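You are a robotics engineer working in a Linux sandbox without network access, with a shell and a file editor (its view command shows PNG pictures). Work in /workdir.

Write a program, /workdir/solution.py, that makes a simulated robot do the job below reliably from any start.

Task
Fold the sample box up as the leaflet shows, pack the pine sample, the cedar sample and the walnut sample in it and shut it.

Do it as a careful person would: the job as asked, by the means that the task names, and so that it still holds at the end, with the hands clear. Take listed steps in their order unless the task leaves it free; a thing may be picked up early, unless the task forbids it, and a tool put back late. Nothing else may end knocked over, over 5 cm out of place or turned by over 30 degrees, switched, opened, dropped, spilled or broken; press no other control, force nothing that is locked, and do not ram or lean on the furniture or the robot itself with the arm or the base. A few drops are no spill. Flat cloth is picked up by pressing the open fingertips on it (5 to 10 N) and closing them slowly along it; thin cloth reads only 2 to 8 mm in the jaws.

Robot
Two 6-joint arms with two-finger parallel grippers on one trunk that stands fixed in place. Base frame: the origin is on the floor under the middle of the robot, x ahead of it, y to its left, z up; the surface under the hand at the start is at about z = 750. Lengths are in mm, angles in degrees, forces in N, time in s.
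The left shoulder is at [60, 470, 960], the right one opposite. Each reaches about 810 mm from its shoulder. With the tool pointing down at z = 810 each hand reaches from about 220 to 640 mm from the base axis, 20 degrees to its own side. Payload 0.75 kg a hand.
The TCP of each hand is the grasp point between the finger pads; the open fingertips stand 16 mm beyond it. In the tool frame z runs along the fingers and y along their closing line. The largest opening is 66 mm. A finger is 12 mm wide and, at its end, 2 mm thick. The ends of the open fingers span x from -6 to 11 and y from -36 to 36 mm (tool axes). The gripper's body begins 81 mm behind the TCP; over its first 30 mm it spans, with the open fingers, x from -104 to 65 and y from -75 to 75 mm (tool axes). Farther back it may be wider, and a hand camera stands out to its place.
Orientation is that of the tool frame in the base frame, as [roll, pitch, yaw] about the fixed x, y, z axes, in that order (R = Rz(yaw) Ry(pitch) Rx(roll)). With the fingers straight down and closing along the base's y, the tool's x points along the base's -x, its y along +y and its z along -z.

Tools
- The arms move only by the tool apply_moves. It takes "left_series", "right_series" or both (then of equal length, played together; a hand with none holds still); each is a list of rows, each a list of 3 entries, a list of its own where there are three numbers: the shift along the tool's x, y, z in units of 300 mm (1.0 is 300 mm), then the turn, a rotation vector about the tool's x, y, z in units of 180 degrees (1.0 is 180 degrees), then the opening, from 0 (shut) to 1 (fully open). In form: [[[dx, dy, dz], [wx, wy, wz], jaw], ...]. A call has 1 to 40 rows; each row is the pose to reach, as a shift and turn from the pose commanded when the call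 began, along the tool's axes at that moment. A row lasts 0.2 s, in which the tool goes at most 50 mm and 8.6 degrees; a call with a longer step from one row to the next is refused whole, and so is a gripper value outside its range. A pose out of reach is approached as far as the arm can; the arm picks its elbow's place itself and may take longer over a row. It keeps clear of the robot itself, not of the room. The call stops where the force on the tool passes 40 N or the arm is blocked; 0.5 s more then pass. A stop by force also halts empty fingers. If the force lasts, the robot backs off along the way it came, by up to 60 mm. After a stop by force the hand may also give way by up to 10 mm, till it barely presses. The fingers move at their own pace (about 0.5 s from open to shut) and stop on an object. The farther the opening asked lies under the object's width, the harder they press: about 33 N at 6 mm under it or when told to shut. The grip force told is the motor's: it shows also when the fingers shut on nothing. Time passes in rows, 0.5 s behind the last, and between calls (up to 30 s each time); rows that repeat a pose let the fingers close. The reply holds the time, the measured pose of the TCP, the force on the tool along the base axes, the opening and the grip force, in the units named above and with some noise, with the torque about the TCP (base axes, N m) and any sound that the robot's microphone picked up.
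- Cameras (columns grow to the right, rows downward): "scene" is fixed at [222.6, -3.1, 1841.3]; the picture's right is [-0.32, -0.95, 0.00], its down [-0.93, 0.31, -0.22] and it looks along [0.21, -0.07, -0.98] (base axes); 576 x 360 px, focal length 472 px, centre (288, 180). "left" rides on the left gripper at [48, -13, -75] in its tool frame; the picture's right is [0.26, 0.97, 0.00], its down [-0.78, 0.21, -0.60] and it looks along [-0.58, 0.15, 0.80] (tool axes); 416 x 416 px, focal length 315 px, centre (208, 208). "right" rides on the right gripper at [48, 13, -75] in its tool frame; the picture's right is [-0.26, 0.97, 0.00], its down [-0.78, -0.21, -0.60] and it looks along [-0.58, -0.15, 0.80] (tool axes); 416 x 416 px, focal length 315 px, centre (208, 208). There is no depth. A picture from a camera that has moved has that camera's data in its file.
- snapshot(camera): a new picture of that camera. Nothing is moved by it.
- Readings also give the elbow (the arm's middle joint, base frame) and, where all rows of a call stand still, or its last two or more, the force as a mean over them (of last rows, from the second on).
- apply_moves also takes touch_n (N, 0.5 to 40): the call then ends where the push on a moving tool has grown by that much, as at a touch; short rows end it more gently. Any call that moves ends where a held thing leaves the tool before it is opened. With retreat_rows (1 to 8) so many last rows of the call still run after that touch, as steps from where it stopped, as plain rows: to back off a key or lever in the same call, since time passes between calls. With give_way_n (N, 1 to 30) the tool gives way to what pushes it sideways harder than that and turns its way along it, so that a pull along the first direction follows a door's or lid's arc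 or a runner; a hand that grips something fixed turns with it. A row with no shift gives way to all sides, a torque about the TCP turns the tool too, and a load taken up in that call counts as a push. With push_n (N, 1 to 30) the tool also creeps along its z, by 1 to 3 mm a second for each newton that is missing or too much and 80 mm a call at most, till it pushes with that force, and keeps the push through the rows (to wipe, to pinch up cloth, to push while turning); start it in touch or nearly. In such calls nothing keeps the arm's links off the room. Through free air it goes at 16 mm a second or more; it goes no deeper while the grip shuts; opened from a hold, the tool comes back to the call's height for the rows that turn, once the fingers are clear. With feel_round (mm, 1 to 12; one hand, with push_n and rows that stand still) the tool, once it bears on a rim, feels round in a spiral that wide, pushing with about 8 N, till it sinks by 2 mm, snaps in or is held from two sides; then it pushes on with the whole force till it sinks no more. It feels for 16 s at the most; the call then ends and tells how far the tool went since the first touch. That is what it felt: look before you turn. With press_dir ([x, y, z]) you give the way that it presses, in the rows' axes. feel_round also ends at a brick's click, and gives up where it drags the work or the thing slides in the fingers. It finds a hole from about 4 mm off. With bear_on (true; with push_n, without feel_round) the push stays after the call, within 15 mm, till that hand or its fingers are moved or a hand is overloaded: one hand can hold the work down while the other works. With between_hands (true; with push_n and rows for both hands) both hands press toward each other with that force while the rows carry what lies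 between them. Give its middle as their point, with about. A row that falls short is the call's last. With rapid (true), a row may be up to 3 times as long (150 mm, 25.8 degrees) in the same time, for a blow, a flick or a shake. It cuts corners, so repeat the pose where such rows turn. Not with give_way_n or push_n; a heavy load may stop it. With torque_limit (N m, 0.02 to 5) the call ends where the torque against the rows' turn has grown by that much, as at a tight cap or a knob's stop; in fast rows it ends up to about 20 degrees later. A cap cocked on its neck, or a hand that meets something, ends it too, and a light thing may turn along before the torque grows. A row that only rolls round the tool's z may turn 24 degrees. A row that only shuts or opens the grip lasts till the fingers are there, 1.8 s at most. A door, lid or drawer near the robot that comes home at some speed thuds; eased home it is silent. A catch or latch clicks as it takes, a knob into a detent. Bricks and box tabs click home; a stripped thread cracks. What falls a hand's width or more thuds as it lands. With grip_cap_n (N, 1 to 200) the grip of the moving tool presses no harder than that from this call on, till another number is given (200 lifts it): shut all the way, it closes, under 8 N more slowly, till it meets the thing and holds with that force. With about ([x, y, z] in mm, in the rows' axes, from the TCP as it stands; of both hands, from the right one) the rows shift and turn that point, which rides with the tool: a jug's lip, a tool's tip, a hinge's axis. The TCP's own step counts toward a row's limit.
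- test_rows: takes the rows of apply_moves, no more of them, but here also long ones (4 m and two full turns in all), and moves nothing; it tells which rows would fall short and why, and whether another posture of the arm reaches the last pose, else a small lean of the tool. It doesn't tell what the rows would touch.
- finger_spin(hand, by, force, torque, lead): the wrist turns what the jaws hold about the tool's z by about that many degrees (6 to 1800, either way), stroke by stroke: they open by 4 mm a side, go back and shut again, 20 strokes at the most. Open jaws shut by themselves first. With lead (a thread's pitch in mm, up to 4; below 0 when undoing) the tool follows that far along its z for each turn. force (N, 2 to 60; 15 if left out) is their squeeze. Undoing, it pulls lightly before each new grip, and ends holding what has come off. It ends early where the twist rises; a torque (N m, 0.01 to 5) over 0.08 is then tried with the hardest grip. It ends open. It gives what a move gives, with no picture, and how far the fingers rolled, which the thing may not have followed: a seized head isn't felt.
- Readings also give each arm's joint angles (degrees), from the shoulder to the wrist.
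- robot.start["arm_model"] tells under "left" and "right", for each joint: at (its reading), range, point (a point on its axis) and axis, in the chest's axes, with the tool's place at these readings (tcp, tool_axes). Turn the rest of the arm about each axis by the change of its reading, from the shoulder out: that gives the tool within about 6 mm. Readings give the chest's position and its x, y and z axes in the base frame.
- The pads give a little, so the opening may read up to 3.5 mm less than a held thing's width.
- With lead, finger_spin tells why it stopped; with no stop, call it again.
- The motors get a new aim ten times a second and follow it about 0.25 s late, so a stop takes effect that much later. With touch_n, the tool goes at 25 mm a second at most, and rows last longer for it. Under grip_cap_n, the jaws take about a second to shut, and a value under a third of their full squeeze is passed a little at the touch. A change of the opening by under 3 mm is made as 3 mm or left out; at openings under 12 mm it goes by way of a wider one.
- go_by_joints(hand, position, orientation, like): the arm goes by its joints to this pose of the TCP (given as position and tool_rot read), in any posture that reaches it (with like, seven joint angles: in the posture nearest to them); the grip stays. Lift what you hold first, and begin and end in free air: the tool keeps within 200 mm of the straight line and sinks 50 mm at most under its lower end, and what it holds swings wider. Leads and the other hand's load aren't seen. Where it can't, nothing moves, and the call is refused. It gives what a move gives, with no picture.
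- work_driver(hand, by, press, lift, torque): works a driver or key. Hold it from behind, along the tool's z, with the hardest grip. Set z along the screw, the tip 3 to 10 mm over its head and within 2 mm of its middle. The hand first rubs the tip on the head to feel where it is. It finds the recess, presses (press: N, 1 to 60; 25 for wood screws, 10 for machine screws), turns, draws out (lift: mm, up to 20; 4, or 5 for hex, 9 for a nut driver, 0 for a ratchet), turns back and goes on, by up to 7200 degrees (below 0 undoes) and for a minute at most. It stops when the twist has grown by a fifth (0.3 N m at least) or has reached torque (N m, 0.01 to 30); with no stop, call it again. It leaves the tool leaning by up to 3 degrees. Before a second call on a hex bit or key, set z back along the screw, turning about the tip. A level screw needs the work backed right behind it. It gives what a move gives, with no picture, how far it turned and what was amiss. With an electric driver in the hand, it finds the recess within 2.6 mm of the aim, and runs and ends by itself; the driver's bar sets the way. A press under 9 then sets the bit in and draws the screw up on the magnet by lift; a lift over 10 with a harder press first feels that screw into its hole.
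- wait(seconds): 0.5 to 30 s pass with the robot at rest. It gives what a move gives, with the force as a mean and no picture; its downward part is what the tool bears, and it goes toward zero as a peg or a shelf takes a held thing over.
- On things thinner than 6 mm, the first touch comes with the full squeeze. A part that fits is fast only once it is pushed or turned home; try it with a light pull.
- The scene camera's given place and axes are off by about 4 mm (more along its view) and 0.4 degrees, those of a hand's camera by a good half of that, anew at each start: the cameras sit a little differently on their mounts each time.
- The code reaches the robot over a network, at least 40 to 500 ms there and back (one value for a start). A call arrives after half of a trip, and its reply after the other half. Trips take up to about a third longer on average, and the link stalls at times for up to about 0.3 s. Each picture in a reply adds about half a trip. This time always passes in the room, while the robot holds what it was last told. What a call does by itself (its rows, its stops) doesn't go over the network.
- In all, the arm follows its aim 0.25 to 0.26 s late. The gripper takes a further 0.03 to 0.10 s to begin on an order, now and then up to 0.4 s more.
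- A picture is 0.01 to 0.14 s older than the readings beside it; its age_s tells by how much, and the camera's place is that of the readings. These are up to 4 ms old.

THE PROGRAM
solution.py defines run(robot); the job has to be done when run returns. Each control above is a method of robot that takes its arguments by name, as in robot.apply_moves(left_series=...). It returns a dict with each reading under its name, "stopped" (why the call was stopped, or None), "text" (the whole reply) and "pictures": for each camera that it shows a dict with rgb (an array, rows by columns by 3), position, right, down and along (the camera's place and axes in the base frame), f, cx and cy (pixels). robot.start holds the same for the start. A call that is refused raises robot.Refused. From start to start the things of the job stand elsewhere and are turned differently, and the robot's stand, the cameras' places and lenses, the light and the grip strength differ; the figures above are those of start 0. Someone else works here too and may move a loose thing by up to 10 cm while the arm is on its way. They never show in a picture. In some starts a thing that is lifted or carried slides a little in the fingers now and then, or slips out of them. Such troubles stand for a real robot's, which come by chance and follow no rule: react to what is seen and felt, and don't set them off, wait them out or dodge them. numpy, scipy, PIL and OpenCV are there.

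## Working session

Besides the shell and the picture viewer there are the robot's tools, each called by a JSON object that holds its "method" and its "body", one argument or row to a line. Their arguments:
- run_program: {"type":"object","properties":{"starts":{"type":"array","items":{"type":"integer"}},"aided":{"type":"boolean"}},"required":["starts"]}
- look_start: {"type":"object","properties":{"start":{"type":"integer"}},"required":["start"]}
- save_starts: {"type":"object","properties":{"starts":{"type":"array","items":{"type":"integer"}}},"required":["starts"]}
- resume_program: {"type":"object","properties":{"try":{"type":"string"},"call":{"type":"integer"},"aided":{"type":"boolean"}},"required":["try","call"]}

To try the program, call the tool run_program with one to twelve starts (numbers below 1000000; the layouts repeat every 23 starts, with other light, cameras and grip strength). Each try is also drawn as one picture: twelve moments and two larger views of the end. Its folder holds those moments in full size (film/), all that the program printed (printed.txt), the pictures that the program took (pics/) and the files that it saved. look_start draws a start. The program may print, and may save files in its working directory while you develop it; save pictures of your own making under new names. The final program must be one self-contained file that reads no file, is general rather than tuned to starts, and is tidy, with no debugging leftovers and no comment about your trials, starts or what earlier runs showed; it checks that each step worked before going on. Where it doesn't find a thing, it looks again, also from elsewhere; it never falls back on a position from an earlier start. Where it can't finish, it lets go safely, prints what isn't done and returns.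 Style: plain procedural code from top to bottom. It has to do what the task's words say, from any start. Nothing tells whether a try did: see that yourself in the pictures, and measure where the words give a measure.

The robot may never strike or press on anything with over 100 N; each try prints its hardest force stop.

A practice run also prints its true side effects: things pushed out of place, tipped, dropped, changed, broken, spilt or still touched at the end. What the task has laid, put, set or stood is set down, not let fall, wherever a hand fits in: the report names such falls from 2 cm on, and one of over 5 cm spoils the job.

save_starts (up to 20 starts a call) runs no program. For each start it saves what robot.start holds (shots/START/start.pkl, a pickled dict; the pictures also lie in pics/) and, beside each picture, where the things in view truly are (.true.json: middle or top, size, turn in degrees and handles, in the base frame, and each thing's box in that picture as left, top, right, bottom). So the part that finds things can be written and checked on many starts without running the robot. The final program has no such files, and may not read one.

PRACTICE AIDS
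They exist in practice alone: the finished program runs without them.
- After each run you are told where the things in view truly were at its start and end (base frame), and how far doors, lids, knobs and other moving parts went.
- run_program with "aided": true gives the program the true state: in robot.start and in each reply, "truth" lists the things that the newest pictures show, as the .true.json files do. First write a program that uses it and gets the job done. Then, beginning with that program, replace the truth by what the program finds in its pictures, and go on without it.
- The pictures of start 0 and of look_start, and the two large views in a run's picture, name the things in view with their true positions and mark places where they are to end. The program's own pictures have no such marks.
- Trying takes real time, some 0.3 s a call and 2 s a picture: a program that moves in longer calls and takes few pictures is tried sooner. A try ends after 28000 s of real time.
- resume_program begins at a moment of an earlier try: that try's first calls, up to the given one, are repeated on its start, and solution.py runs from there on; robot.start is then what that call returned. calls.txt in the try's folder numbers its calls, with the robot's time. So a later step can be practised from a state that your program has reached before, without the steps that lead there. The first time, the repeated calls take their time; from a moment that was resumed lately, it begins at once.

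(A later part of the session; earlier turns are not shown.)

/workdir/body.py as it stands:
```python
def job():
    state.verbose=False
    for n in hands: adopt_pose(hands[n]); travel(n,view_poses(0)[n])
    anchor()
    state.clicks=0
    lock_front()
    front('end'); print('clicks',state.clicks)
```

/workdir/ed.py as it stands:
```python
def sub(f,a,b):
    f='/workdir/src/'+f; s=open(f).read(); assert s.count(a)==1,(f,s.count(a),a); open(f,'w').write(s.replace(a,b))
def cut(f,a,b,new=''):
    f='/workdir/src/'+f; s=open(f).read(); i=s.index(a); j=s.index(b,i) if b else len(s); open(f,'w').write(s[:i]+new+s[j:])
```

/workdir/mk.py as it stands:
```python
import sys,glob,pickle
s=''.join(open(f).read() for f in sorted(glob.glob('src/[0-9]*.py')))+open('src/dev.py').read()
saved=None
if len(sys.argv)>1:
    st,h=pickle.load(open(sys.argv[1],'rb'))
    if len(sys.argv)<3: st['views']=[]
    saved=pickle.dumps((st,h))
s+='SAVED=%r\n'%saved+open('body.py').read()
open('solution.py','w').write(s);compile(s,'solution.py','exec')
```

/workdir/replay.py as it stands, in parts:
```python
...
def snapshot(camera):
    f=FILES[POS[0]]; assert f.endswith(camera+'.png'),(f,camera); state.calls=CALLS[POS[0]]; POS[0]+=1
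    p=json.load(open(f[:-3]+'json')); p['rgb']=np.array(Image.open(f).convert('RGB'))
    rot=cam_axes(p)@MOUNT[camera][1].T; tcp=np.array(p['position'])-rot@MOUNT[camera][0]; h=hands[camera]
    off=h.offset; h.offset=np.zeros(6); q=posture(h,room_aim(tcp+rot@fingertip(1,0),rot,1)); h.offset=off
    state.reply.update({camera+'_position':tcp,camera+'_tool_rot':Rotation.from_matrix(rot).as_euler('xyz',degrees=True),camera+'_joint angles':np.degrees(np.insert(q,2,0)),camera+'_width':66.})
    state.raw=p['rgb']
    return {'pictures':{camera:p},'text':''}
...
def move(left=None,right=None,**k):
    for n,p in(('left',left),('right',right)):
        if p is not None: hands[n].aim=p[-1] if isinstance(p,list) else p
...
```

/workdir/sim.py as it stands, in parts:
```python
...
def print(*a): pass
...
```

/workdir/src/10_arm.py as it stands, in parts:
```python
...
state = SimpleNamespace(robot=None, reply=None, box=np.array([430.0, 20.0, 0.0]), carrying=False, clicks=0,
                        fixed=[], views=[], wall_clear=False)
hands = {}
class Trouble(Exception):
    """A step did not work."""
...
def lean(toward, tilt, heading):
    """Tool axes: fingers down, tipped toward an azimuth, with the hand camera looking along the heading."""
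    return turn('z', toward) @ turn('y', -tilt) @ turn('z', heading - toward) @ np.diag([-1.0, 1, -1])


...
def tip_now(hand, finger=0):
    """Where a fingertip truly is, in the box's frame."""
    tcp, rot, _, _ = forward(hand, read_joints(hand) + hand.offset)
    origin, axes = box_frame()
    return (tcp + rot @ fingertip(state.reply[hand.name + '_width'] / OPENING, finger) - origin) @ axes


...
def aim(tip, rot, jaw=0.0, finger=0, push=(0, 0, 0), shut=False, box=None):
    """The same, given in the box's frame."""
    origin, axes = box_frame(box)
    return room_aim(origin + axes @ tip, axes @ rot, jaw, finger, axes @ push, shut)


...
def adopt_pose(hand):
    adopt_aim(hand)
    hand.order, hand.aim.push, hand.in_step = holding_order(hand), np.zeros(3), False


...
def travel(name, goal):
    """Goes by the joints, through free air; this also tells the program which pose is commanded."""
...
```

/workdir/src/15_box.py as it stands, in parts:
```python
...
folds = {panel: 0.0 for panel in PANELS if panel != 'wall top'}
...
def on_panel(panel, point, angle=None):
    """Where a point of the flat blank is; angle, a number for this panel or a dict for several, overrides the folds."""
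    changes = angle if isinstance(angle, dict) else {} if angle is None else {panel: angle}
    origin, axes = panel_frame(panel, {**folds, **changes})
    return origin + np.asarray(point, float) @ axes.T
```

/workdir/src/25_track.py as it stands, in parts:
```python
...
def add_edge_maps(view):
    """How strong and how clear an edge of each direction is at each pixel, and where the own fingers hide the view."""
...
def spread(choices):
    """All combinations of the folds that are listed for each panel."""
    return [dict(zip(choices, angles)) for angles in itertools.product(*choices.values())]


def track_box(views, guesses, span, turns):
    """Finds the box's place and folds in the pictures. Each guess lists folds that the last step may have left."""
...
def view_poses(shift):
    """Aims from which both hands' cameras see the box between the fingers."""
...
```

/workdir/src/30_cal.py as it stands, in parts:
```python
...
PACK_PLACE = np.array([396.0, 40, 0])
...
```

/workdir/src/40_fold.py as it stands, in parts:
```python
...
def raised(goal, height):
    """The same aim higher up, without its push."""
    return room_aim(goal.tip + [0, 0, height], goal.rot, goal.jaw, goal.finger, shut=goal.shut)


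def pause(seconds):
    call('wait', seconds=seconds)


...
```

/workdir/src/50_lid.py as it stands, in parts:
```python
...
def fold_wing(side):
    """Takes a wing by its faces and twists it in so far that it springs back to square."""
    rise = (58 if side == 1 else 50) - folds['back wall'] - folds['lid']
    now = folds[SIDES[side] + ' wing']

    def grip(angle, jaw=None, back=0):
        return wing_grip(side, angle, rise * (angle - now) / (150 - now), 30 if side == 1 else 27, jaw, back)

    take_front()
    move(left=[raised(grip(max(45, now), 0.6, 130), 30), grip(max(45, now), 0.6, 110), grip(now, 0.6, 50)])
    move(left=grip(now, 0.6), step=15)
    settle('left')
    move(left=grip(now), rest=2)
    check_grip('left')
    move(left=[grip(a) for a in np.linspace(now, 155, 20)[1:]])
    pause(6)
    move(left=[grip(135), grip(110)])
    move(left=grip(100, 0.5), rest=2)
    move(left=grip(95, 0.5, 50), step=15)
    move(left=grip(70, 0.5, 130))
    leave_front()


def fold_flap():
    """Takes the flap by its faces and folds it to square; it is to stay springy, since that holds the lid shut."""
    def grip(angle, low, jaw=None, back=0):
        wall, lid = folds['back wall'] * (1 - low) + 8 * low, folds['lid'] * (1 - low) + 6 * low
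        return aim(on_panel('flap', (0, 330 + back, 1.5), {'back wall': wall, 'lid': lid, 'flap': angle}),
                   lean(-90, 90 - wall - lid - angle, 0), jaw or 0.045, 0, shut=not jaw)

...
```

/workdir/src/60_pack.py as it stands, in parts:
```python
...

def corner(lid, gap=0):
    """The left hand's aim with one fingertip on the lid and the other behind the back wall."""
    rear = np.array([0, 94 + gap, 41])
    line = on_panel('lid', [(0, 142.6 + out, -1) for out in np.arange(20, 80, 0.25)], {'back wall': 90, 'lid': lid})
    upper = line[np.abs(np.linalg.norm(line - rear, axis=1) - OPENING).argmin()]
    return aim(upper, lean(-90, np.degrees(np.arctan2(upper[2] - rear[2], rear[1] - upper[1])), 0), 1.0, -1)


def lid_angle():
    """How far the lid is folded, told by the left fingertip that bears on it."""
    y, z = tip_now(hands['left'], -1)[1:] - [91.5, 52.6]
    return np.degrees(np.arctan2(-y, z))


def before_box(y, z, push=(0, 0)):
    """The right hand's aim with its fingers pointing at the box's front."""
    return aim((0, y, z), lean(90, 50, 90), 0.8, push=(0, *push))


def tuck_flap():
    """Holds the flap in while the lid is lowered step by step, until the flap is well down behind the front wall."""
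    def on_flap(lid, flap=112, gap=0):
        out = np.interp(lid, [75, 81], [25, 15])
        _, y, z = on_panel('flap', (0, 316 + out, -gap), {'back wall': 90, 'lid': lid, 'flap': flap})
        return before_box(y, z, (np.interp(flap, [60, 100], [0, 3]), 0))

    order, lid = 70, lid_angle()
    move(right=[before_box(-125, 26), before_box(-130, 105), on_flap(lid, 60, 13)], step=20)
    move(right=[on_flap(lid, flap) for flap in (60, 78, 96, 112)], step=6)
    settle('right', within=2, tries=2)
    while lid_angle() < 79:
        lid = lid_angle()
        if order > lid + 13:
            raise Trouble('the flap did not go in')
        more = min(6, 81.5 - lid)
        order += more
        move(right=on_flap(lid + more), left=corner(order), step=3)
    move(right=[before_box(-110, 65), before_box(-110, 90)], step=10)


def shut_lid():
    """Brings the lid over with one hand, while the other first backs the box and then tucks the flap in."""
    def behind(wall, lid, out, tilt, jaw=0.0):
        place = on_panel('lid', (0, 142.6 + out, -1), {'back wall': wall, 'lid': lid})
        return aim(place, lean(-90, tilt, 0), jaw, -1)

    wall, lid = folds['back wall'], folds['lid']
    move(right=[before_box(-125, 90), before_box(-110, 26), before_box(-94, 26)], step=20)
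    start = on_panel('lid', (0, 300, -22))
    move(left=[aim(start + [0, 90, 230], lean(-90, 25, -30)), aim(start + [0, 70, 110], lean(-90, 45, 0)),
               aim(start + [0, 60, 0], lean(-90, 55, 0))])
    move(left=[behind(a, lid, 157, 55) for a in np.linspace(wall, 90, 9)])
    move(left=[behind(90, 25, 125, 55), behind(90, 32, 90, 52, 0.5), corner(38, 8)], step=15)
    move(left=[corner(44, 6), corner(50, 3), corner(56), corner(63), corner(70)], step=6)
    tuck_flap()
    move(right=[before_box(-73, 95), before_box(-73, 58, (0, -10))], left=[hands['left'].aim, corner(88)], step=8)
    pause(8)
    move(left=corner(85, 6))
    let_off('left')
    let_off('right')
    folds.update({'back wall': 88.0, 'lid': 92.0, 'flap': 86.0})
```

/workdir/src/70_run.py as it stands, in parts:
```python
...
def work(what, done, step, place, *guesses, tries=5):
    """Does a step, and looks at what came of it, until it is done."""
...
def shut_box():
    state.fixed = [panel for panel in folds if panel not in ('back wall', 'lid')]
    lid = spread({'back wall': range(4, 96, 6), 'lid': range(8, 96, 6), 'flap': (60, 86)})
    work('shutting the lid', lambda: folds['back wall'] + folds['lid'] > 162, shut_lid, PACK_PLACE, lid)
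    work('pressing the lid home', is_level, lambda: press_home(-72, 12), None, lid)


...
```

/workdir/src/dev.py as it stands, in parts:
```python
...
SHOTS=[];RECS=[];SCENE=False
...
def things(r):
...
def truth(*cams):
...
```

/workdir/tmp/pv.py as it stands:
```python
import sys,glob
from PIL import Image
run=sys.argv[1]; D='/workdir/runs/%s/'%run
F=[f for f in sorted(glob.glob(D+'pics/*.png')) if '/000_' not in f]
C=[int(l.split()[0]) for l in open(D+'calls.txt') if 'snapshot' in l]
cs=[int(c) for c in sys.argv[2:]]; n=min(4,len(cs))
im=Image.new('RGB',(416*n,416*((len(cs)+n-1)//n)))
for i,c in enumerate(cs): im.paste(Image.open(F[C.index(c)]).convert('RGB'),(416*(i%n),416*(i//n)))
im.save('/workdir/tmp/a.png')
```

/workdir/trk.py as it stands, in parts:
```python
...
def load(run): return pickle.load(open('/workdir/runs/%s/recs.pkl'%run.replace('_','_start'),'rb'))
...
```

View /workdir/tmp/a.png

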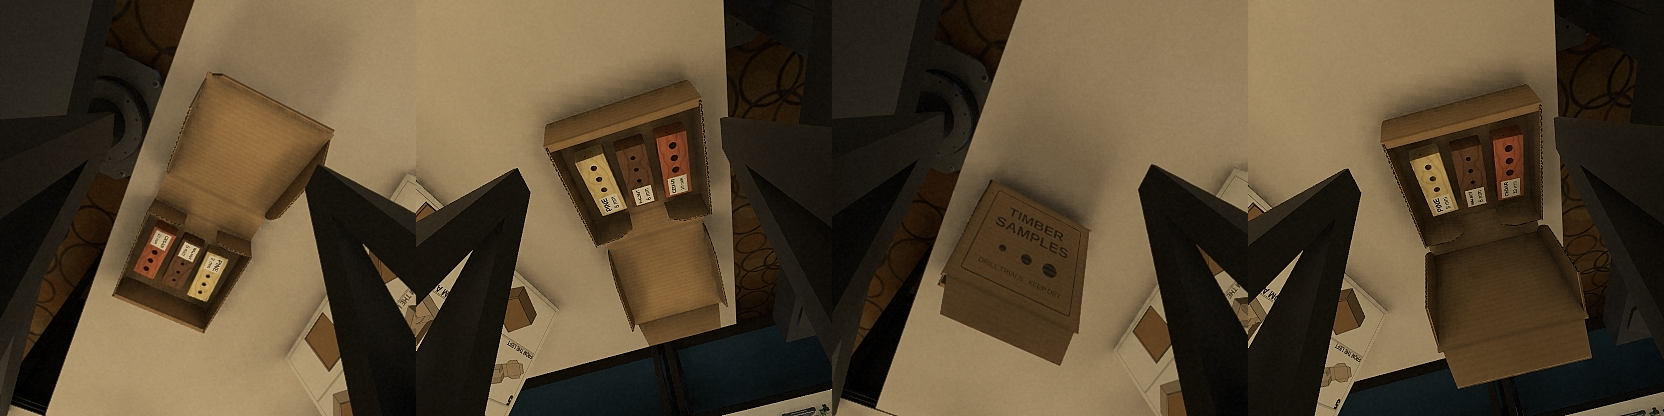

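```bash
cd /workdir && cat > tmp/shut.py <<'E'
def job():
    state.verbose=False
    for n in hands: adopt_pose(hands[n]); travel(n,view_poses(0)[n])
    real=move
    def spy(**k):
        real(**k)
        y,z=tip_now(hands['left'],-1)[1:]-[91.5,52.6]
        if z>120 or y>0: return
        T=things(state.robot.snapshot(camera='scene')); g=lambda k:T.get(k,{}).get('now')
        if not g('lid flap') or not g('back wall'): T.update(things(state.robot.snapshot(camera='right')))
        if g('lid') and g('lid flap'):
            a={'back wall':g('back wall'),'lid':g('lid'),'flap':g('lid flap')}
            print('est %.0f true %.0f %.0f %.0f'%(np.degrees(np.arctan2(-y,z)),*a.values()),'wings',g('left lid wing'),g('right lid wing'),'tip',on_panel('flap',(0,358.5,0),a)[1:].round(),'r',tip_now(hands['right']).round(),'l',tip_now(hands['left'],-1).round(),'Fl %.0f'%np.linalg.norm(state.reply['left_force']),'wt',T.get('wall top',{}).get('centre'))
    globals()['move']=spy
    state.fixed = [panel for panel in folds if panel not in ('back wall', 'lid')]
    print(state.box,{k:round(v) for k,v in folds.items()}); truth('scene','left','right')
    shut_lid()
    globals()['move']=real
E
cp tmp/shut.py body.py; python3 mk.py runs/107_start520/state_403.pkl
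```

```text
(no output)
```

{"method": "resume_program", "body": {
  "try": "107_start520",
  "call": 403,
  "aided": true
}}

```text
start 520: the program ran to its end; ended at 861 s after 38 calls; force stops 0; side effects: none; picture: runs/109_start520/film.png
truly, at the start (base frame, mm): sample box middle [453.0, 42.0, 751.0], turned 19.0 degrees; pine sample middle [371.0, -297.0, 763.0], turned -70.0 degrees; sample box inside top [452.0, 44.0, 753.0], turned 19.0 degrees; cedar sample middle [467.0, -294.0, 763.0], turned -62.0 degrees; walnut sample middle [588.0, -279.0, 763.0], turned -114.0 degrees; sample box left side middle [346.0, 6.0, 751.0], turned to 0.0 degrees (shut 90.0, open 0.0); sample box left back ear middle [309.0, 117.0, 751.0], turned to 0.0 degrees (shut 90.0, open 0.0); sample box left front ear middle [384.0, -105.0, 751.0], turned to -0.0 degrees (shut 90.0, open 0.0); sample box back wall middle [415.0, 153.0, 751.0], turned to -0.0 degrees (shut 90.0, open 0.0); sample box left lid wing middle [281.0, 230.0, 751.0], turned to 0.0 degrees (shut 90.0, open 0.0); sample box front wall middle [490.0, -69.0, 751.0], turned to -0.0 degrees (shut 90.0, open 0.0); sample box wall top middle [499.0, -96.0, 751.0], turned to -0.0 degrees (shut 90.0, open 0.0); sample box inner wall middle [509.0, -123.0, 751.0], turned to 0.0 degrees (shut 90.0, open 0.0); sample box lid middle [379.0, 259.0, 751.0], turned to 0.0 degrees (shut 90.0, open 0.0); sample box right side middle [559.0, 78.0, 751.0], turned to 0.0 degrees (shut 90.0, open 0.0); sample box right back ear middle [521.0, 189.0, 751.0], turned to 0.0 degrees (shut 90.0, open 0.0)
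truly, at the end (base frame, mm): sample box middle [395.0, 44.0, 751.0], turned -1.0 degrees; pine sample middle [442.0, 46.0, 766.0], turned -88.0 degrees; sample box inside top [395.0, 46.0, 753.0], turned -1.0 degrees; cedar sample middle [343.0, 50.0, 766.0], turned -93.0 degrees; walnut sample middle [393.0, 49.0, 766.0], turned -91.0 degrees; sample box wall top middle [393.0, -44.0, 803.0], turned to 88.8 degrees (shut 90.0, open 0.0); sample box lid middle [395.0, 51.0, 800.0], turned to 94.2 degrees (shut 90.0, open 0.0); sample box inner wall middle [393.0, -41.0, 778.0], turned to 91.4 degrees (shut 90.0, open 0.0); sample box back wall middle [396.0, 137.0, 777.0], turned to 87.6 degrees (shut 90.0, open 0.0); sample box front wall middle [393.0, -47.0, 777.0], turned to 89.5 degrees (shut 90.0, open 0.0); sample box lid flap middle [393.0, -36.0, 776.0], turned to 84.5 degrees (shut 90.0, open 0.0); sample box right back ear middle [454.0, 132.0, 777.0], turned to 89.5 degrees (shut 90.0, open 0.0); sample box left back ear middle [338.0, 134.0, 777.0], turned to 89.5 degrees (shut 90.0, open 0.0); sample box right lid wing middle [477.0, 47.0, 780.0], turned to 88.0 degrees (shut 90.0, open 0.0); sample box left lid wing middle [312.0, 50.0, 780.0], turned to 88.0 degrees (shut 90.0, open 0.0); sample box right side middle [481.0, 43.0, 777.0], turned to 90.0 degrees (shut 90.0, open 0.0)
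truly, parts that move: sample box left side turns from 90 (shut) to 0 (open) degrees: 0 at the start, 0 to 161.1 on the way, 90 at the end; sample box left back ear turns from 90 (shut) to 0 (open) degrees: 0 at the start, -78.9 to 157.8 on the way, 89.5 at the end; sample box left front ear turns from 90 (shut) to 0 (open) degrees: -0 at the start, -78.9 to 154.8 on the way, 89.6 at the end; sample box back wall turns from 90 (shut) to 0 (open) degrees: -0 at the start, -0.5 to 90.6 on the way, 87.6 at the end; sample box left lid wing turns from 90 (shut) to 0 (open) degrees: 0 at the start, 0 to 150.1 on the way, 88 at the end; sample box front wall turns from 90 (shut) to 0 (open) degrees: -0 at the start, -0.1 to 90.8 on the way, 89.5 at the end; sample box wall top turns from 90 (shut) to 0 (open) degrees: -0 at the start, -0 to 97 on the way, 88.8 at the end; sample box inner wall turns from 90 (shut) to 0 (open) degrees: 0 at the start, 0 to 111.6 on the way, 91.4 at the end
[395.9  43.3  -0.1] {'far side': 90, 'near side': 90, 'far front ear': 90, 'near front ear': 90, 'far back ear': 96, 'near back ear': 93, 'front wall': 90, 'inner wall': 90, 'back wall': 6, 'lid': 18, 'flap': 54, 'far wing': 89, 'near wing': 88}
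  T 395 45 751 0.0 0 bw=8 fw=89 iw=91 l=15 lbe=92 lf=58 lfe=90 llw=88 ls=90 rbe=96 rfe=90 rlw=89 rs=90 wt=88
est 65 true 91 67 58 wings 88.4 89.0 tip [-105.   96.] r [  3. -95.  24.] l [ 5. 40. 77.] Fl 9 wt [397.0, -41.0, 803.0]
est 65 true 91 67 58 wings 88.4 89.0 tip [-105.   95.] r [  1. -95. 123.] l [ 5. 40. 76.] Fl 9 wt [397.0, -41.0, 803.0]
est 65 true 86 73 87 wings 88.4 89.0 tip [-85.  77.] r [  4. -72. 103.] l [ 6. 42. 76.] Fl 10 wt [399.0, -41.0, 803.0]
est 65 true 85 74 88 wings 88.3 89.0 tip [-85.  76.] r [  5. -71. 103.] l [ 6. 43. 75.] Fl 10 wt [398.0, -41.0, 803.0]
est 65 true 85 74 88 wings 88.2 88.9 tip [-85.  74.] r [  6. -71. 103.] l [ 6. 43. 75.] Fl 10 wt [398.0, -41.0, 803.0]
est 72 true 86 80 88 wings 88.0 88.0 tip [-87.  55.] r [ -1. -72.  83.] l [ 8. 44. 68.] Fl 14 wt [399.0, -36.0, 803.0]
est 74 true 90 78 97 wings 88.0 88.0 tip [-83.  46.] r [ -1. -77.  67.] l [ 8. 39. 67.] Fl 13 wt [399.0, -36.0, 803.0]
est 83 true 88 87 92 wings 88.0 88.0 tip [-84.  25.] r [ -2. -76.  63.] l [ 8. 38. 59.] Fl 12 wt [399.0, -37.0, 803.0]
est 85 true 87 89 90 wings 88.0 88.0 tip [-84.  23.] r [  -6. -109.   87.] l [ 3. 33. 58.] Fl 9 wt [393.0, -43.0, 803.0]
est 85 true 88 94 84 wings 88.0 88.0 tip [-84.   6.] r [ -7. -74.  52.] l [ 2. 31. 58.] Fl 3 wt [393.0, -44.0, 803.0]
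est 83 true 88 94 84 wings 88.0 88.0 tip [-84.   5.] r [ -6. -74.  52.] l [-0. 37. 59.] Fl 11 wt [393.0, -43.0, 803.0]
est 29 true 88 94 84 wings 88.0 88.0 tip [-84.   5.] r [ -6. -74.  52.] l [  0.  38. 149.] Fl 5 wt [393.0, -43.0, 803.0]
est 29 true 88 94 84 wings 88.0 88.0 tip [-84.   5.] r [-10. -73. 142.] l [  1.  38. 150.] Fl 4 wt [393.0, -44.0, 803.0]
```

```bash
cd /workdir && python3 - <<'E'
from ed import *
sub('60_pack.py',"    return np.degrees(np.arctan2(-y, z))\n","    return np.degrees(np.arctan2(-y, z) + 2 / np.hypot(y, z))\n")
sub('60_pack.py',"""    def on_flap(lid, flap=112, gap=0):
        out = np.interp(lid, [75, 81], [25, 15])
""","""    def on_flap(lid, flap=114, gap=0):
        out = np.interp(lid, [76, 82], [30, 17])
""")
sub('60_pack.py',"for flap in (60, 78, 96, 112)]","for flap in (60, 78, 96, 114)]")
sub('60_pack.py',"""    while lid_angle() < 79:
        lid = lid_angle()
        if order > lid + 13:
            raise Trouble('the flap did not go in')
        more = min(6, 81.5 - lid)
""","""    while lid_angle() < 80:
        lid = lid_angle()
        if order > lid + 11:
            raise Trouble('the flap did not go in')
        more = min(5, 82.5 - lid)
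""")
E
sed -i 's/np.degrees(np.arctan2(-y,z)),\*a/lid_angle(),*a/; s/if z>120 or y>0: return/if z>60 or y>0: return/; s/,.wings.,g(.left lid wing.),g(.right lid wing.)//; s/,.wt.,T.get(.wall top.,{}).get(.centre.)//; s/print(state.box,{k:round(v) for k,v in folds.items()}); truth(.scene.,.left.,.right.)/pass/' tmp/shut.py; cat tmp/shut.py | tail -8; cp tmp/shut.py body.py; python3 mk.py runs/107_start520/state_403.pkl
```

```text
        if g('lid') and g('lid flap'):
            a={'back wall':g('back wall'),'lid':g('lid'),'flap':g('lid flap')}
            print('est %.0f true %.0f %.0f %.0f'%(lid_angle(),*a.values()),'tip',on_panel('flap',(0,358.5,0),a)[1:].round(),'r',tip_now(hands['right']).round(),'l',tip_now(hands['left'],-1).round(),'Fl %.0f'%np.linalg.norm(state.reply['left_force']))
    globals()['move']=spy
    state.fixed = [panel for panel in folds if panel not in ('back wall', 'lid')]
    pass
    shut_lid()
    globals()['move']=real
```

{"method": "resume_program", "body": {
  "try": "107_start520",
  "call": 403,
  "aided": true
}}

```text
start 520: the program ran to its end; ended at 858 s after 31 calls; force stops 0; side effects: none; picture: runs/110_start520/film.png
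truly, at the start (base frame, mm): sample box middle [453.0, 42.0, 751.0], turned 19.0 degrees; pine sample middle [371.0, -297.0, 763.0], turned -70.0 degrees; sample box inside top [452.0, 44.0, 753.0], turned 19.0 degrees; cedar sample middle [467.0, -294.0, 763.0], turned -62.0 degrees; walnut sample middle [588.0, -279.0, 763.0], turned -114.0 degrees; sample box left side middle [346.0, 6.0, 751.0], turned to 0.0 degrees (shut 90.0, open 0.0); sample box left back ear middle [309.0, 117.0, 751.0], turned to 0.0 degrees (shut 90.0, open 0.0); sample box left front ear middle [384.0, -105.0, 751.0], turned to -0.0 degrees (shut 90.0, open 0.0); sample box back wall middle [415.0, 153.0, 751.0], turned to -0.0 degrees (shut 90.0, open 0.0); sample box left lid wing middle [281.0, 230.0, 751.0], turned to 0.0 degrees (shut 90.0, open 0.0); sample box front wall middle [490.0, -69.0, 751.0], turned to -0.0 degrees (shut 90.0, open 0.0); sample box wall top middle [499.0, -96.0, 751.0], turned to -0.0 degrees (shut 90.0, open 0.0); sample box inner wall middle [509.0, -123.0, 751.0], turned to 0.0 degrees (shut 90.0, open 0.0); sample box lid middle [379.0, 259.0, 751.0], turned to 0.0 degrees (shut 90.0, open 0.0); sample box right side middle [559.0, 78.0, 751.0], turned to 0.0 degrees (shut 90.0, open 0.0); sample box right back ear middle [521.0, 189.0, 751.0], turned to 0.0 degrees (shut 90.0, open 0.0)
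truly, at the end (base frame, mm): sample box middle [398.0, 46.0, 751.0], turned 0.0 degrees; pine sample middle [446.0, 49.0, 766.0], turned -87.0 degrees; sample box inside top [398.0, 48.0, 753.0], turned 0.0 degrees; cedar sample middle [346.0, 51.0, 766.0], turned -92.0 degrees; walnut sample middle [397.0, 52.0, 766.0], turned -91.0 degrees; sample box wall top middle [398.0, -42.0, 803.0], turned to 89.2 degrees (shut 90.0, open 0.0); sample box lid middle [398.0, 54.0, 802.0], turned to 92.7 degrees (shut 90.0, open 0.0); sample box lid flap middle [398.0, -34.0, 781.0], turned to 85.8 degrees (shut 90.0, open 0.0); sample box inner wall middle [398.0, -39.0, 777.0], turned to 91.2 degrees (shut 90.0, open 0.0); sample box front wall middle [398.0, -45.0, 777.0], turned to 89.5 degrees (shut 90.0, open 0.0); sample box back wall middle [398.0, 139.0, 777.0], turned to 87.5 degrees (shut 90.0, open 0.0); sample box right back ear middle [456.0, 135.0, 777.0], turned to 89.5 degrees (shut 90.0, open 0.0); sample box left back ear middle [340.0, 135.0, 777.0], turned to 89.5 degrees (shut 90.0, open 0.0); sample box right lid wing middle [481.0, 50.0, 782.0], turned to 88.6 degrees (shut 90.0, open 0.0); sample box left lid wing middle [315.0, 50.0, 782.0], turned to 88.0 degrees (shut 90.0, open 0.0); sample box right side middle [485.0, 46.0, 777.0], turned to 90.0 degrees (shut 90.0, open 0.0)
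truly, parts that move: sample box left side turns from 90 (shut) to 0 (open) degrees: 0 at the start, 0 to 90 on the way, 90 at the end; sample box left back ear turns from 90 (shut) to 0 (open) degrees: 0 at the start, 0 to 94.2 on the way, 89.5 at the end; sample box left front ear turns from 90 (shut) to 0 (open) degrees: -0 at the start, -0 to -0 on the way, -0 at the end; sample box back wall turns from 90 (shut) to 0 (open) degrees: -0 at the start, -0 to 90.6 on the way, 87.5 at the end; sample box left lid wing turns from 90 (shut) to 0 (open) degrees: 0 at the start, 0 to 88.4 on the way, 88 at the end; sample box front wall turns from 90 (shut) to 0 (open) degrees: -0 at the start, -0 to 90.5 on the way, 89.5 at the end; sample box wall top turns from 90 (shut) to 0 (open) degrees: -0 at the start, -0 to 89.3 on the way, 89.2 at the end; sample box inner wall turns from 90 (shut) to 0 (open) degrees: 0 at the start, 0 to 91.4 on the way, 91.2 at the end
est 67 true 91 67 58 tip [-105.   96.] r [  2. -95.  24.] l [ 5. 40. 76.] Fl 9
est 67 true 91 67 58 tip [-105.   95.] r [   0. -101.  113.] l [ 5. 40. 76.] Fl 8
est 68 true 90 68 111 tip [-71.  75.] r [  3. -72.  90.] l [ 5. 40. 76.] Fl 9
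est 68 true 90 68 121 tip [-64.  76.] r [  1. -69.  90.] l [ 5. 40. 76.] Fl 8
est 72 true 90 71 119 tip [-67.  66.] r [ -3. -71.  73.] l [ 4. 38. 73.] Fl 9
est 76 true 91 75 121 tip [-67.  53.] r [ -3. -72.  62.] l [ 5. 36. 68.] Fl 11
est 80 true 91 79 121 tip [-66.  44.] r [ -4. -75.  58.] l [ 5. 35. 64.] Fl 12
est 81 true 90 80 96 tip [-84.  38.] r [  -4. -110.   87.] l [ 5. 35. 63.] Fl 9
est 88 true 88 93 86 tip [-84.   9.] r [ -3. -76.  54.] l [ 1. 33. 57.] Fl 11
est 85 true 88 93 86 tip [-84.   9.] r [ -3. -75.  54.] l [-1. 37. 59.] Fl 11
```

```bash
cd /workdir && cat > body.py <<'E'
def job():
    state.verbose=False
    for n in hands: adopt_pose(hands[n]); travel(n,view_poses(0)[n])
    real=settle
    def slow(*a,**k): real(*a,**k); pause(12)
    globals()['settle']=slow
    state.fixed = [panel for panel in folds if panel not in ('back wall', 'lid')]
    shut_lid()
    move(**view_poses(0), step=40, swing=8)
    for _ in range(3):
        T=things(state.robot.snapshot(camera='scene')); print([T.get(k,{}).get('now') for k in('back wall','lid','lid flap')]); pause(30)
E
python3 mk.py runs/107_start520/state_403.pkl
```

```text
(no output)
```

{"method": "resume_program", "body": {
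  "try": "107_start520",
  "call": 403,
  "aided": true
}}

```text
start 520: the program ran to its end; ended at 964 s after 28 calls; force stops 0; side effects: none; picture: runs/111_start520/film.png
truly, at the start (base frame, mm): sample box middle [453.0, 42.0, 751.0], turned 19.0 degrees; pine sample middle [371.0, -297.0, 763.0], turned -70.0 degrees; sample box inside top [452.0, 44.0, 753.0], turned 19.0 degrees; cedar sample middle [467.0, -294.0, 763.0], turned -62.0 degrees; walnut sample middle [588.0, -279.0, 763.0], turned -114.0 degrees; sample box left side middle [346.0, 6.0, 751.0], turned to 0.0 degrees (shut 90.0, open 0.0); sample box left back ear middle [309.0, 117.0, 751.0], turned to 0.0 degrees (shut 90.0, open 0.0); sample box left front ear middle [384.0, -105.0, 751.0], turned to -0.0 degrees (shut 90.0, open 0.0); sample box back wall middle [415.0, 153.0, 751.0], turned to -0.0 degrees (shut 90.0, open 0.0); sample box left lid wing middle [281.0, 230.0, 751.0], turned to 0.0 degrees (shut 90.0, open 0.0); sample box front wall middle [490.0, -69.0, 751.0], turned to -0.0 degrees (shut 90.0, open 0.0); sample box wall top middle [499.0, -96.0, 751.0], turned to -0.0 degrees (shut 90.0, open 0.0); sample box inner wall middle [509.0, -123.0, 751.0], turned to 0.0 degrees (shut 90.0, open 0.0); sample box lid middle [379.0, 259.0, 751.0], turned to 0.0 degrees (shut 90.0, open 0.0); sample box right side middle [559.0, 78.0, 751.0], turned to 0.0 degrees (shut 90.0, open 0.0); sample box right back ear middle [521.0, 189.0, 751.0], turned to 0.0 degrees (shut 90.0, open 0.0)
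truly, at the end (base frame, mm): sample box middle [399.0, 45.0, 751.0], turned 0.0 degrees; pine sample middle [447.0, 47.0, 766.0], turned -88.0 degrees; sample box inside top [399.0, 47.0, 753.0], turned 0.0 degrees; cedar sample middle [347.0, 50.0, 766.0], turned -93.0 degrees; walnut sample middle [398.0, 50.0, 766.0], turned -91.0 degrees; sample box wall top middle [398.0, -43.0, 803.0], turned to 87.8 degrees (shut 90.0, open 0.0); sample box front wall middle [398.0, -47.0, 777.0], turned to 89.4 degrees (shut 90.0, open 0.0); sample box inner wall middle [398.0, -40.0, 778.0], turned to 91.4 degrees (shut 90.0, open 0.0); sample box lid flap middle [398.0, -35.0, 778.0], turned to 86.9 degrees (shut 90.0, open 0.0); sample box lid middle [399.0, 52.0, 801.0], turned to 93.0 degrees (shut 90.0, open 0.0); sample box right lid wing middle [481.0, 48.0, 781.0], turned to 89.0 degrees (shut 90.0, open 0.0); sample box right side middle [485.0, 45.0, 777.0], turned to 90.0 degrees (shut 90.0, open 0.0); sample box left lid wing middle [316.0, 49.0, 781.0], turned to 88.3 degrees (shut 90.0, open 0.0); sample box left side middle [312.0, 46.0, 777.0], turned to 90.0 degrees (shut 90.0, open 0.0); sample box right back ear middle [457.0, 131.0, 777.0], turned to 93.5 degrees (shut 90.0, open 0.0); sample box back wall middle [399.0, 138.0, 777.0], turned to 88.0 degrees (shut 90.0, open 0.0)
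truly, parts that move: sample box left side turns from 90 (shut) to 0 (open) degrees: 0 at the start, 0 to 90 on the way, 90 at the end; sample box left back ear turns from 90 (shut) to 0 (open) degrees: 0 at the start, 0 to 94.3 on the way, 93.4 at the end; sample box left front ear turns from 90 (shut) to 0 (open) degrees: -0 at the start, -0 to -0 on the way, -0 at the end; sample box back wall turns from 90 (shut) to 0 (open) degrees: -0 at the start, -0 to 90.6 on the way, 88 at the end; sample box left lid wing turns from 90 (shut) to 0 (open) degrees: 0 at the start, 0 to 88.4 on the way, 88.3 at the end; sample box front wall turns from 90 (shut) to 0 (open) degrees: -0 at the start, -0 to 90.5 on the way, 89.4 at the end; sample box wall top turns from 90 (shut) to 0 (open) degrees: -0 at the start, -0 to 88.3 on the way, 87.8 at the end; sample box inner wall turns from 90 (shut) to 0 (open) degrees: 0 at the start, 0 to 91.6 on the way, 91.4 at the end
[88.0, 93.0, 86.9]
[88.0, 93.0, 86.9]
[88.0, 93.0, 86.9]
```

```bash
cd /workdir && sed -i 's/flap=114, gap=0/flap=112, gap=0/; s/(60, 78, 96, 114)/(60, 78, 96, 112)/' src/60_pack.py && cat > tmp/s1.py <<'E'
exec(open('/workdir/trk.py').read())
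for run,c0,cs in(('107_start520',403,(422,423)),('092_start518',399,None)):
    V,H=pickle.load(open('/workdir/runs/%s/views.pkl'%run,'rb')); hands.update(H)
    if cs is None: cs=[c for c in sorted(V) if c>c0][:2]
    st,_=pickle.load(open('/workdir/runs/%s/state_%d.pkl'%(run,c0),'rb')); state.box=st['box']; folds.update(st['folds'])
    folds.update({'back wall': 88.0, 'lid': 92.0, 'flap': 86.0})
    state.fixed = [panel for panel in folds if panel not in ('back wall', 'lid')]
    vs=[V[c] for c in cs]
    for v in vs: add_edge_maps(v)
    t=time.process_time()
    g=spread({'back wall': range(4, 96, 6), 'lid': range(8, 96, 6), 'flap': (0, 60, 86)})
    s=track_box(vs,[g],20,range(-6,7)); print(run,cs,round(s,2),state.box,{k:round(folds[k]) for k in('back wall','lid','flap','far wing','near wing')},time.process_time()-t)
    state.fixed=[p for p in state.fixed if p not in('flap','far wing','near wing')]
    s=track_box(vs,[spread({'back wall':folds['back wall']+np.arange(-12,13,3),'lid':folds['lid']+np.arange(-12,13,3)}),spread({'flap':range(-20,101,4)}),spread({'far wing':range(40,111,4)}),spread({'near wing':range(40,111,4)})],20,range(-6,7)); print(round(s,2),state.box,{k:round(folds[k]) for k in('back wall','lid','flap','far wing','near wing')})
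E
python3 tmp/s1.py
```

```text
107_start520 (422, 423) 0.9 [389.7  49.   -3.2] {'back wall': 54, 'lid': 50, 'flap': 0, 'far wing': 89, 'near wing': 88} 3.297944868
0.9 [390.   48.8  -3.3] {'back wall': 53, 'lid': 52, 'flap': -4, 'far wing': 89, 'near wing': 88}
092_start518 [416, 417] 0.81 [402.2  35.2  -0.3] {'back wall': 51, 'lid': 44, 'flap': 86, 'far wing': 88, 'near wing': 88} 3.3253780789999983
0.87 [401.   36.8  -0.6] {'back wall': 54, 'lid': 39, 'flap': 67, 'far wing': 88, 'near wing': 35}
```

```bash
cd /workdir && python3 tmp/pv.py 092_start518 416 417; sed -n 1,150p src/25_track.py
```

```text
# ---------------------------------------------------------------- pictures of the partly folded box

def both_halves(half):
    return half + [(-x, y) for x, y in half[::-1]]


def shapes_of_panels():
    shapes = {'floor': both_halves([(86.5, -91.5), (86.5, 91.5)]),
              'front wall': both_halves([(87.5, -142.6), (87.5, -91.5)]),
              'wall top': both_halves([(83, -149.5), (83, -142.6)]),
              'inner wall': both_halves([(80.8, -198), (82.8, -149.5)]),
              'back wall': both_halves([(87.5, 91.5), (87.5, 142.6)]),
              'lid': both_halves([(81.6, 142.6), (81.6, 316)]), 'flap': both_halves([(77, 316), (66, 358.5)])}
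    ear = [(88.7, 88), (135.5, 88), (135.5, 127), (125.6, 146.8), (88.7, 146.8)]
    for name, corners in (('side', [(86.5, -88), (137.3, -88), (137.3, 88), (86.5, 88)]), ('back ear', ear),
                          ('front ear', [(x, -y) for x, y in ear[::-1]]),
                          ('wing', [(81.6, 149), (100, 159), (110, 173), (125.2, 195), (125.2, 292), (81.6, 309.5)])):
        shapes['far ' + name], shapes['near ' + name] = corners, [(-x, y) for x, y in corners[::-1]]
    return {name: np.array(shapes[name], float) for name in ['floor', *PANELS]}


def edges_of_panels():
    """Points along the panels' edges; hinge tells which crease a point lies on, 0 for a cut edge."""
    rows = []
    for index, (name, corners) in enumerate(SHAPES.items()):
        for a, b in zip(corners, np.roll(corners, -1, axis=0)):
            length = np.linalg.norm(b - a)
            hinge = [k for k, (panel, (parent, outward, distance)) in enumerate(PANELS.items(), 1)
                     if name in (panel, parent) and np.allclose([a, b] @ ray(outward)[0], distance)]
            count = max(1, round(length / (9 if hinge else 5)))
            for share in (np.arange(count) + 0.5) / count:
                rows.append([index, sum(hinge), length / count, *(a + (b - a) * share), *(b - a) / length])
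    rows = np.array(rows)
    flat = np.zeros((len(rows), 1))
    return SimpleNamespace(panel=rows[:, 0].astype(int), hinge=rows[:, 1].astype(int), length=rows[:, 2],
                           point=np.c_[rows[:, 3:5], flat], way=np.c_[rows[:, 5:7], flat])


def map_of_panels():
    """Which panel lies at each square millimetre of the flat blank."""
    labels = np.full((600, 300), -1, np.int16)
    for index, corners in enumerate(SHAPES.values()):
        cv2.fillPoly(labels, [np.int32(corners + [150, 220])], index)
    return labels


SHAPES = shapes_of_panels()
EDGES = edges_of_panels()
PANEL_MAP = map_of_panels()
DIRECTIONS = 12


def add_edge_maps(view):
    """How strong and how clear an edge of each direction is at each pixel, and where the own fingers hide the view."""
    x, y = np.meshgrid(*[np.arange(-8, 9.0)] * 2)
    strengths, clear = [], []
    for angle in np.arange(DIRECTIONS) * 180 / DIRECTIONS:
        along, across = [x * v[0] + y * v[1] for v in ray(angle)]
        kernel = across * np.exp(-across ** 2 / 0.9 - along ** 2 / 14)
        kernel /= (kernel * across).sum()
        strength = np.hypot(cv2.filter2D(view.light, -1, kernel), 2 * cv2.filter2D(view.red, -1, kernel))
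        peak = cv2.dilate(strength, np.uint8((np.abs(along) < 0.8) & (np.abs(across) < 2.2)))
        strengths.append(strength)
        clear.append(strength ** 2 / (strength ** 2 + 0.022 ** 2) * (strength / (peak + 1e-6)) ** 2)
    view.strength, view.edge = np.float32(strengths), np.float32(clear)
    view.near_edge = np.array([cv2.GaussianBlur(cv2.dilate(m, np.ones((3, 3))), (0, 0), 0.7) for m in view.edge])
    view.camera, view.change = camera_of(view), np.zeros(6)
    view.free = np.pad(np.ones(np.subtract(view.light.shape, 8), np.uint8), 4)
    lens = view.place + view.hand.mount[:3], spin(view.hand.mount[3:]) @ view.axes
    for side in (-1, 1):
        finger = [(2.8 + x * (6 + 0.31 * back), side * (view.width / 2 + y), 17 - back)
                  for back in (0, 30, 62) for x in (-1, 1) for y in (-1, 4 + 0.42 * back)]
        cv2.fillConvexPoly(view.free, cv2.convexHull(np.int32(project(view, lens, np.array(finger)))), 0)
    table = np.percentile(view.red[view.clear > 0], 15)
    view.card = np.float32(np.clip((view.red - table - 0.18) / 0.1, -1, 1) * view.free)


def pose_box(angles):
    """The panels' frames, and the edge points with their directions and the panels' normals, at the given folds."""
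    frames = all_frames(angles)
    origins, axes = np.array([f[0] for f in frames.values()]), np.array([f[1] for f in frames.values()])
    own = axes[EDGES.panel]
    bent = np.array([True] + [abs(angles.get(panel, angles['inner wall'])) > 30 for panel in PANELS])
    return SimpleNamespace(origins=origins, axes=axes, normal=own[:, :, 2], shown=bent[EDGES.hinge],
                           point=origins[EDGES.panel] + np.einsum('nij,nj->ni', own, EDGES.point),
                           way=np.einsum('nij,nj->ni', own, EDGES.way))


def edges_in_view(view, camera, box):
    """For the outer and the inner face of the card: the edge points' pixels, and which of them can be seen."""
    points = np.array([box.point, box.point + 3 * box.normal])
    toward = camera[0] - box.point
    inner = (toward * box.normal).sum(1) > 1.5
    cut = (EDGES.hinge == 0) & ((toward * np.cross(box.way, box.normal)).sum(1) > 0)
    seen = np.array([~inner | cut, (inner | cut) & (EDGES.hinge == 0)]) & box.shown
    eye = np.einsum('pj,pjk->pk', camera[0] - box.origins, box.axes)[:, None]
    ends = (points[seen] - box.origins[:, None]) @ box.axes
    share = (ends[..., 2] - 1.5) / (ends[..., 2] - eye[..., 2] + 1e-9)
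    hit = np.clip(ends + (eye - ends) * share[..., None] + [150, 220, 0], 0, [299, 599, 0]).astype(int)
    index = np.arange(len(SHAPES))[:, None]
    hides = (share > 0.003) & (share < 1) & (PANEL_MAP[hit[..., 1], hit[..., 0]] == index)
    seen[seen] = ~(hides & (np.array([EDGES.panel] * 2)[seen] != index)).any(0)
    pixels = project(view, camera, points)
    cell = np.clip(pixels.round().astype(int), 0, len(view.free) - 1)
    way = project(view, camera, box.point + box.way) - pixels[0]
    size = np.linalg.norm(way, axis=1) + 1e-9
    return SimpleNamespace(
        points=points, pixels=pixels, seen=seen & (view.free[cell[..., 1], cell[..., 0]] > 0),
        direction=np.int64(np.arctan2(way[:, 1], way[:, 0]) / np.pi * DIRECTIONS + DIRECTIONS + 0.5) % DIRECTIONS,
        across=way[:, ::-1] * [-1, 1] / size[:, None], weight=size * EDGES.length)


def read_maps(maps, direction, pixels):
    direction = np.broadcast_to(direction, pixels.shape[:-1])
    return ndimage.map_coordinates(maps, [direction, pixels[..., 1], pixels[..., 0]], order=1)


def agreement(views, angles, panels=None):
    """How many pixels of edge the folds put into the pictures, and how many of them meet an edge there.

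    Edges that fall on one another count once.
    """
    box, length, met = pose_box(angles), 0, 0
    chosen = np.isin(EDGES.panel, [list(SHAPES).index(panel) for panel in panels]) if panels else True
    for view in views:
        edges = edges_in_view(view, view.camera, box)
        face, index = np.nonzero(edges.seen & chosen)
        pixels, across, weight = edges.pixels[face, index], edges.across[index], edges.weight[index]
        i, j = cKDTree(pixels).query_pairs(12, output_type='ndarray').T
        gap = pixels[j] - pixels[i]
        shared = (np.abs((across[i] * across[j]).sum(1)) > 0.94) * np.maximum(0, 1 - np.hypot(*gap.T) / 12)
        shared *= np.clip(5 - np.abs((gap * across[i]).sum(1)), 0, 1)
        crowd = weight + np.bincount(i, shared * weight[j], len(index)) + np.bincount(j, shared * weight[i], len(index))
        weight = weight / np.maximum(1, crowd / 12)
        length, met = length + weight.sum(), met + weight @ read_maps(view.near_edge, edges.direction[index], pixels)
    return length, met


def card_covered(views, angles):
    """The area of card, less that of bare table, which the box covers in the pictures at the given folds."""
    frames, area = all_frames(angles), 0
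    for view in views:
        cover = np.zeros(view.card.shape, np.uint8)
        for corners, (origin, axes) in zip(SHAPES.values(), frames.values()):
            pixels = project(view, view.camera, origin + corners @ axes[:, :2].T + 1.5 * axes[:, 2])
            cv2.fillPoly(cover, [np.int32(np.clip(pixels, -2000, 2000) * 8)], 1, shift=3)
        area += cv2.mean(view.card, cover)[0] * cv2.countNonZero(cover)
    return area
```

View /workdir/tmp/a.png

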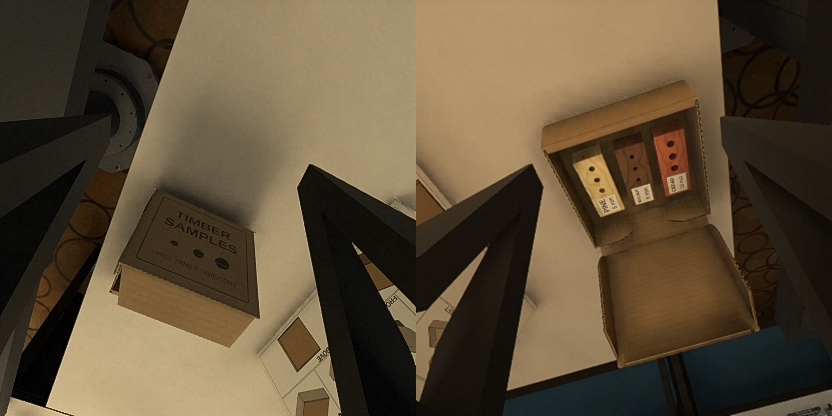

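```bash
cd /workdir && python3 - <<'E'
from ed import *
sub('60_pack.py','''def corner(lid, gap=0):
    """The left hand's aim with one fingertip on the lid and the other behind the back wall."""''','''def corner(lid, gap=0, back=0):
    """The left hand's aim with one fingertip on the lid and the other behind the back wall."""''')
sub('60_pack.py',"""    return aim(upper, lean(-90, np.degrees(np.arctan2(upper[2] - rear[2], rear[1] - upper[1])), 0), 1.0, -1)
""","""    tilt = np.degrees(np.arctan2(upper[2] - rear[2], rear[1] - upper[1]))
    return aim(upper + [0, back, -back / 8], lean(-90, tilt, 0), 1.0, -1)
""")
sub('60_pack.py','''def shut_lid():
    """Brings the lid over with one hand, while the other first backs the box and then tucks the flap in."""
    def behind(wall, lid, out, tilt, jaw=0.0):
        place = on_panel('lid', (0, 142.6 + out, -1), {'back wall': wall, 'lid': lid})
        return aim(place, lean(-90, tilt, 0), jaw, -1)

    wall, lid = folds['back wall'], folds['lid']
    move(right=[before_box(-125, 90), before_box(-110, 26), before_box(-94, 26)], step=20)
    start = on_panel('lid', (0, 300, -22))
    move(left=[aim(start + [0, 90, 230], lean(-90, 25, -30)), aim(start + [0, 70, 110], lean(-90, 45, 0)),
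               aim(start + [0, 60, 0], lean(-90, 55, 0))])
    move(left=[behind(a, lid, 157, 55) for a in np.linspace(wall, 90, 9)])
    move(left=[behind(90, 25, 125, 55), behind(90, 32, 90, 52, 0.5), corner(38, 8)], step=15)
    move(left=[corner(44, 6), corner(50, 3), corner(56), corner(63), corner(70)], step=6)
    tuck_flap()
''','''def bring_lid_over():
    """Pushes the back wall upright and the lid most of the way down: from under the lid, or from behind if it stands."""
    def behind(wall, lid, out, tilt, jaw=0.0):
        place = on_panel('lid', (0, 142.6 + out, -1), {'back wall': wall, 'lid': lid})
        return aim(place, lean(-90, tilt, 0), jaw, -1)

    wall, lid = folds['back wall'], folds['lid']
    if wall + lid > 80:
        move(left=[aim((0, 250, 280), lean(-90, 25, -30)), raised(corner(60, back=125), 80), corner(60, back=125)])
        move(left=[corner(60, back=50), corner(60), corner(70)], step=6)
        return
    start = on_panel('lid', (0, 300, -22))
    move(left=[aim(start + [0, 90, 230], lean(-90, 25, -30)), aim(start + [0, 70, 110], lean(-90, 45, 0)),
               aim(start + [0, 60, 0], lean(-90, 55, 0))])
    move(left=[behind(a, lid, 157, 55) for a in np.linspace(wall, 90, 9)])
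    angles = np.linspace(max(25, lid + 7), 70, 8)
    move(left=[behind(90, angles[0], 125, 55), behind(90, angles[1], 90, 52, 0.5), corner(angles[2], 8)], step=15)
    move(left=[corner(angle, gap) for angle, gap in zip(angles[3:], (6, 3, 0, 0, 0))], step=6)


def shut_lid():
    """Brings the lid over with one hand, while the other first backs the box and then tucks the flap in."""
    if folds['flap'] < 35:
        fold_flap()
        return
    move(right=[before_box(-125, 90), before_box(-110, 26), before_box(-94, 26)], step=20)
    bring_lid_over()
    tuck_flap()
''')
sub('50_lid.py',"""    pause(6)
    move(left=[grip(a, (108 - a) / -48 + 1) for a in (92, 76, 60)])
""","""    pause(6)
    folds.update({'back wall': min(folds['back wall'], 40), 'lid': min(folds['lid'], 20)})
    move(left=[grip(a, (108 - a) / -48 + 1) for a in (92, 76, 60)])
""")
sub('70_run.py',"""    lid = spread({'back wall': range(4, 96, 6), 'lid': range(8, 96, 6), 'flap': (60, 86)})
    work('shutting the lid', lambda: folds['back wall'] + folds['lid'] > 162, shut_lid, PACK_PLACE, lid)
""","""    lid = spread({'back wall': range(4, 96, 6), 'lid': range(8, 96, 6), 'flap': (0, 60, 86)})
    work('shutting the lid', lambda: folds['back wall'] + folds['lid'] > 162, shut_lid, PACK_PLACE, lid, tries=7)
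""")
E
grep -n "stl" runs/093_start5*/log.txt runs/080_start30*/log.txt | cut -c1-150
```

```text
runs/093_start510/log.txt:412:== 417 stl 0.87 395,44,0  bw=88(-93) l=97(93) f=86
runs/093_start513/log.txt:417:== 421 stl 0.85 401,43,-1 e[-1.  4. -0.] bw=82(-93) l=92 f=60(86)
runs/093_start518/log.txt:429:== 433 stl 0.89 398,44,-1  bw=91(-93) l=89(92) f=86
runs/080_start305/log.txt:424:== 485 stl 0.91 399,41,-1  fbe=95(90) bw=91(88) l=89(93) f=86
runs/080_start306/log.txt:422:== 476 stl 0.84 396,45,-0  bw=88 l=99(94) f=86
runs/080_start307/log.txt:382:== 432 stl 0.87 401,43,-0  bw=88 l=96(92) f=86
```

```bash
cd /workdir && python3 - <<'E'
from ed import *
sub('70_run.py',"""    work('shutting the lid', lambda: folds['back wall'] + folds['lid'] > 162, shut_lid, PACK_PLACE, lid, tries=7)
""","""    work('shutting the lid', lambda: folds['back wall'] + folds['lid'] > 162 and folds['flap'] > 35, shut_lid,
         PACK_PLACE, lid, tries=6)
""")
sub('60_pack.py',"""    if folds['flap'] < 35:
        fold_flap()
        return
""","""    if folds['flap'] < 35:
        if folds['back wall'] + folds['lid'] > 135:
            raise Trouble('the flap sticks out')
        fold_flap()
        return
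""")
E
cat > body.py <<'E'
def job():
    state.verbose=False
    for n in hands: adopt_pose(hands[n]); travel(n,view_poses(0)[n])
    real=tuck_flap; L=look
    def bad():
        globals()['tuck_flap']=real
        move(right=[before_box(-125, 26), before_box(-130, 105)], step=20); move(left=corner(84),step=4)
    def lk(*g):
        L(*g); T={}
        for c,p,r,t in LAST: T.update(things({'truth':t or []}))
        print(state.calls,state.box,[round(folds[k]) for k in('back wall','lid','flap')],[T.get(k,{}).get('now') for k in('back wall','lid','lid flap','left lid wing','right lid wing')])
    R=record
    def rec(*a): LAST[:]=SHOTS; R(*a)
    LAST=[]
    globals().update(tuck_flap=bad,look=lk,record=rec)
    shut_box()
E
python3 mk.py runs/107_start520/state_403.pkl
```

```text
(no output)
```

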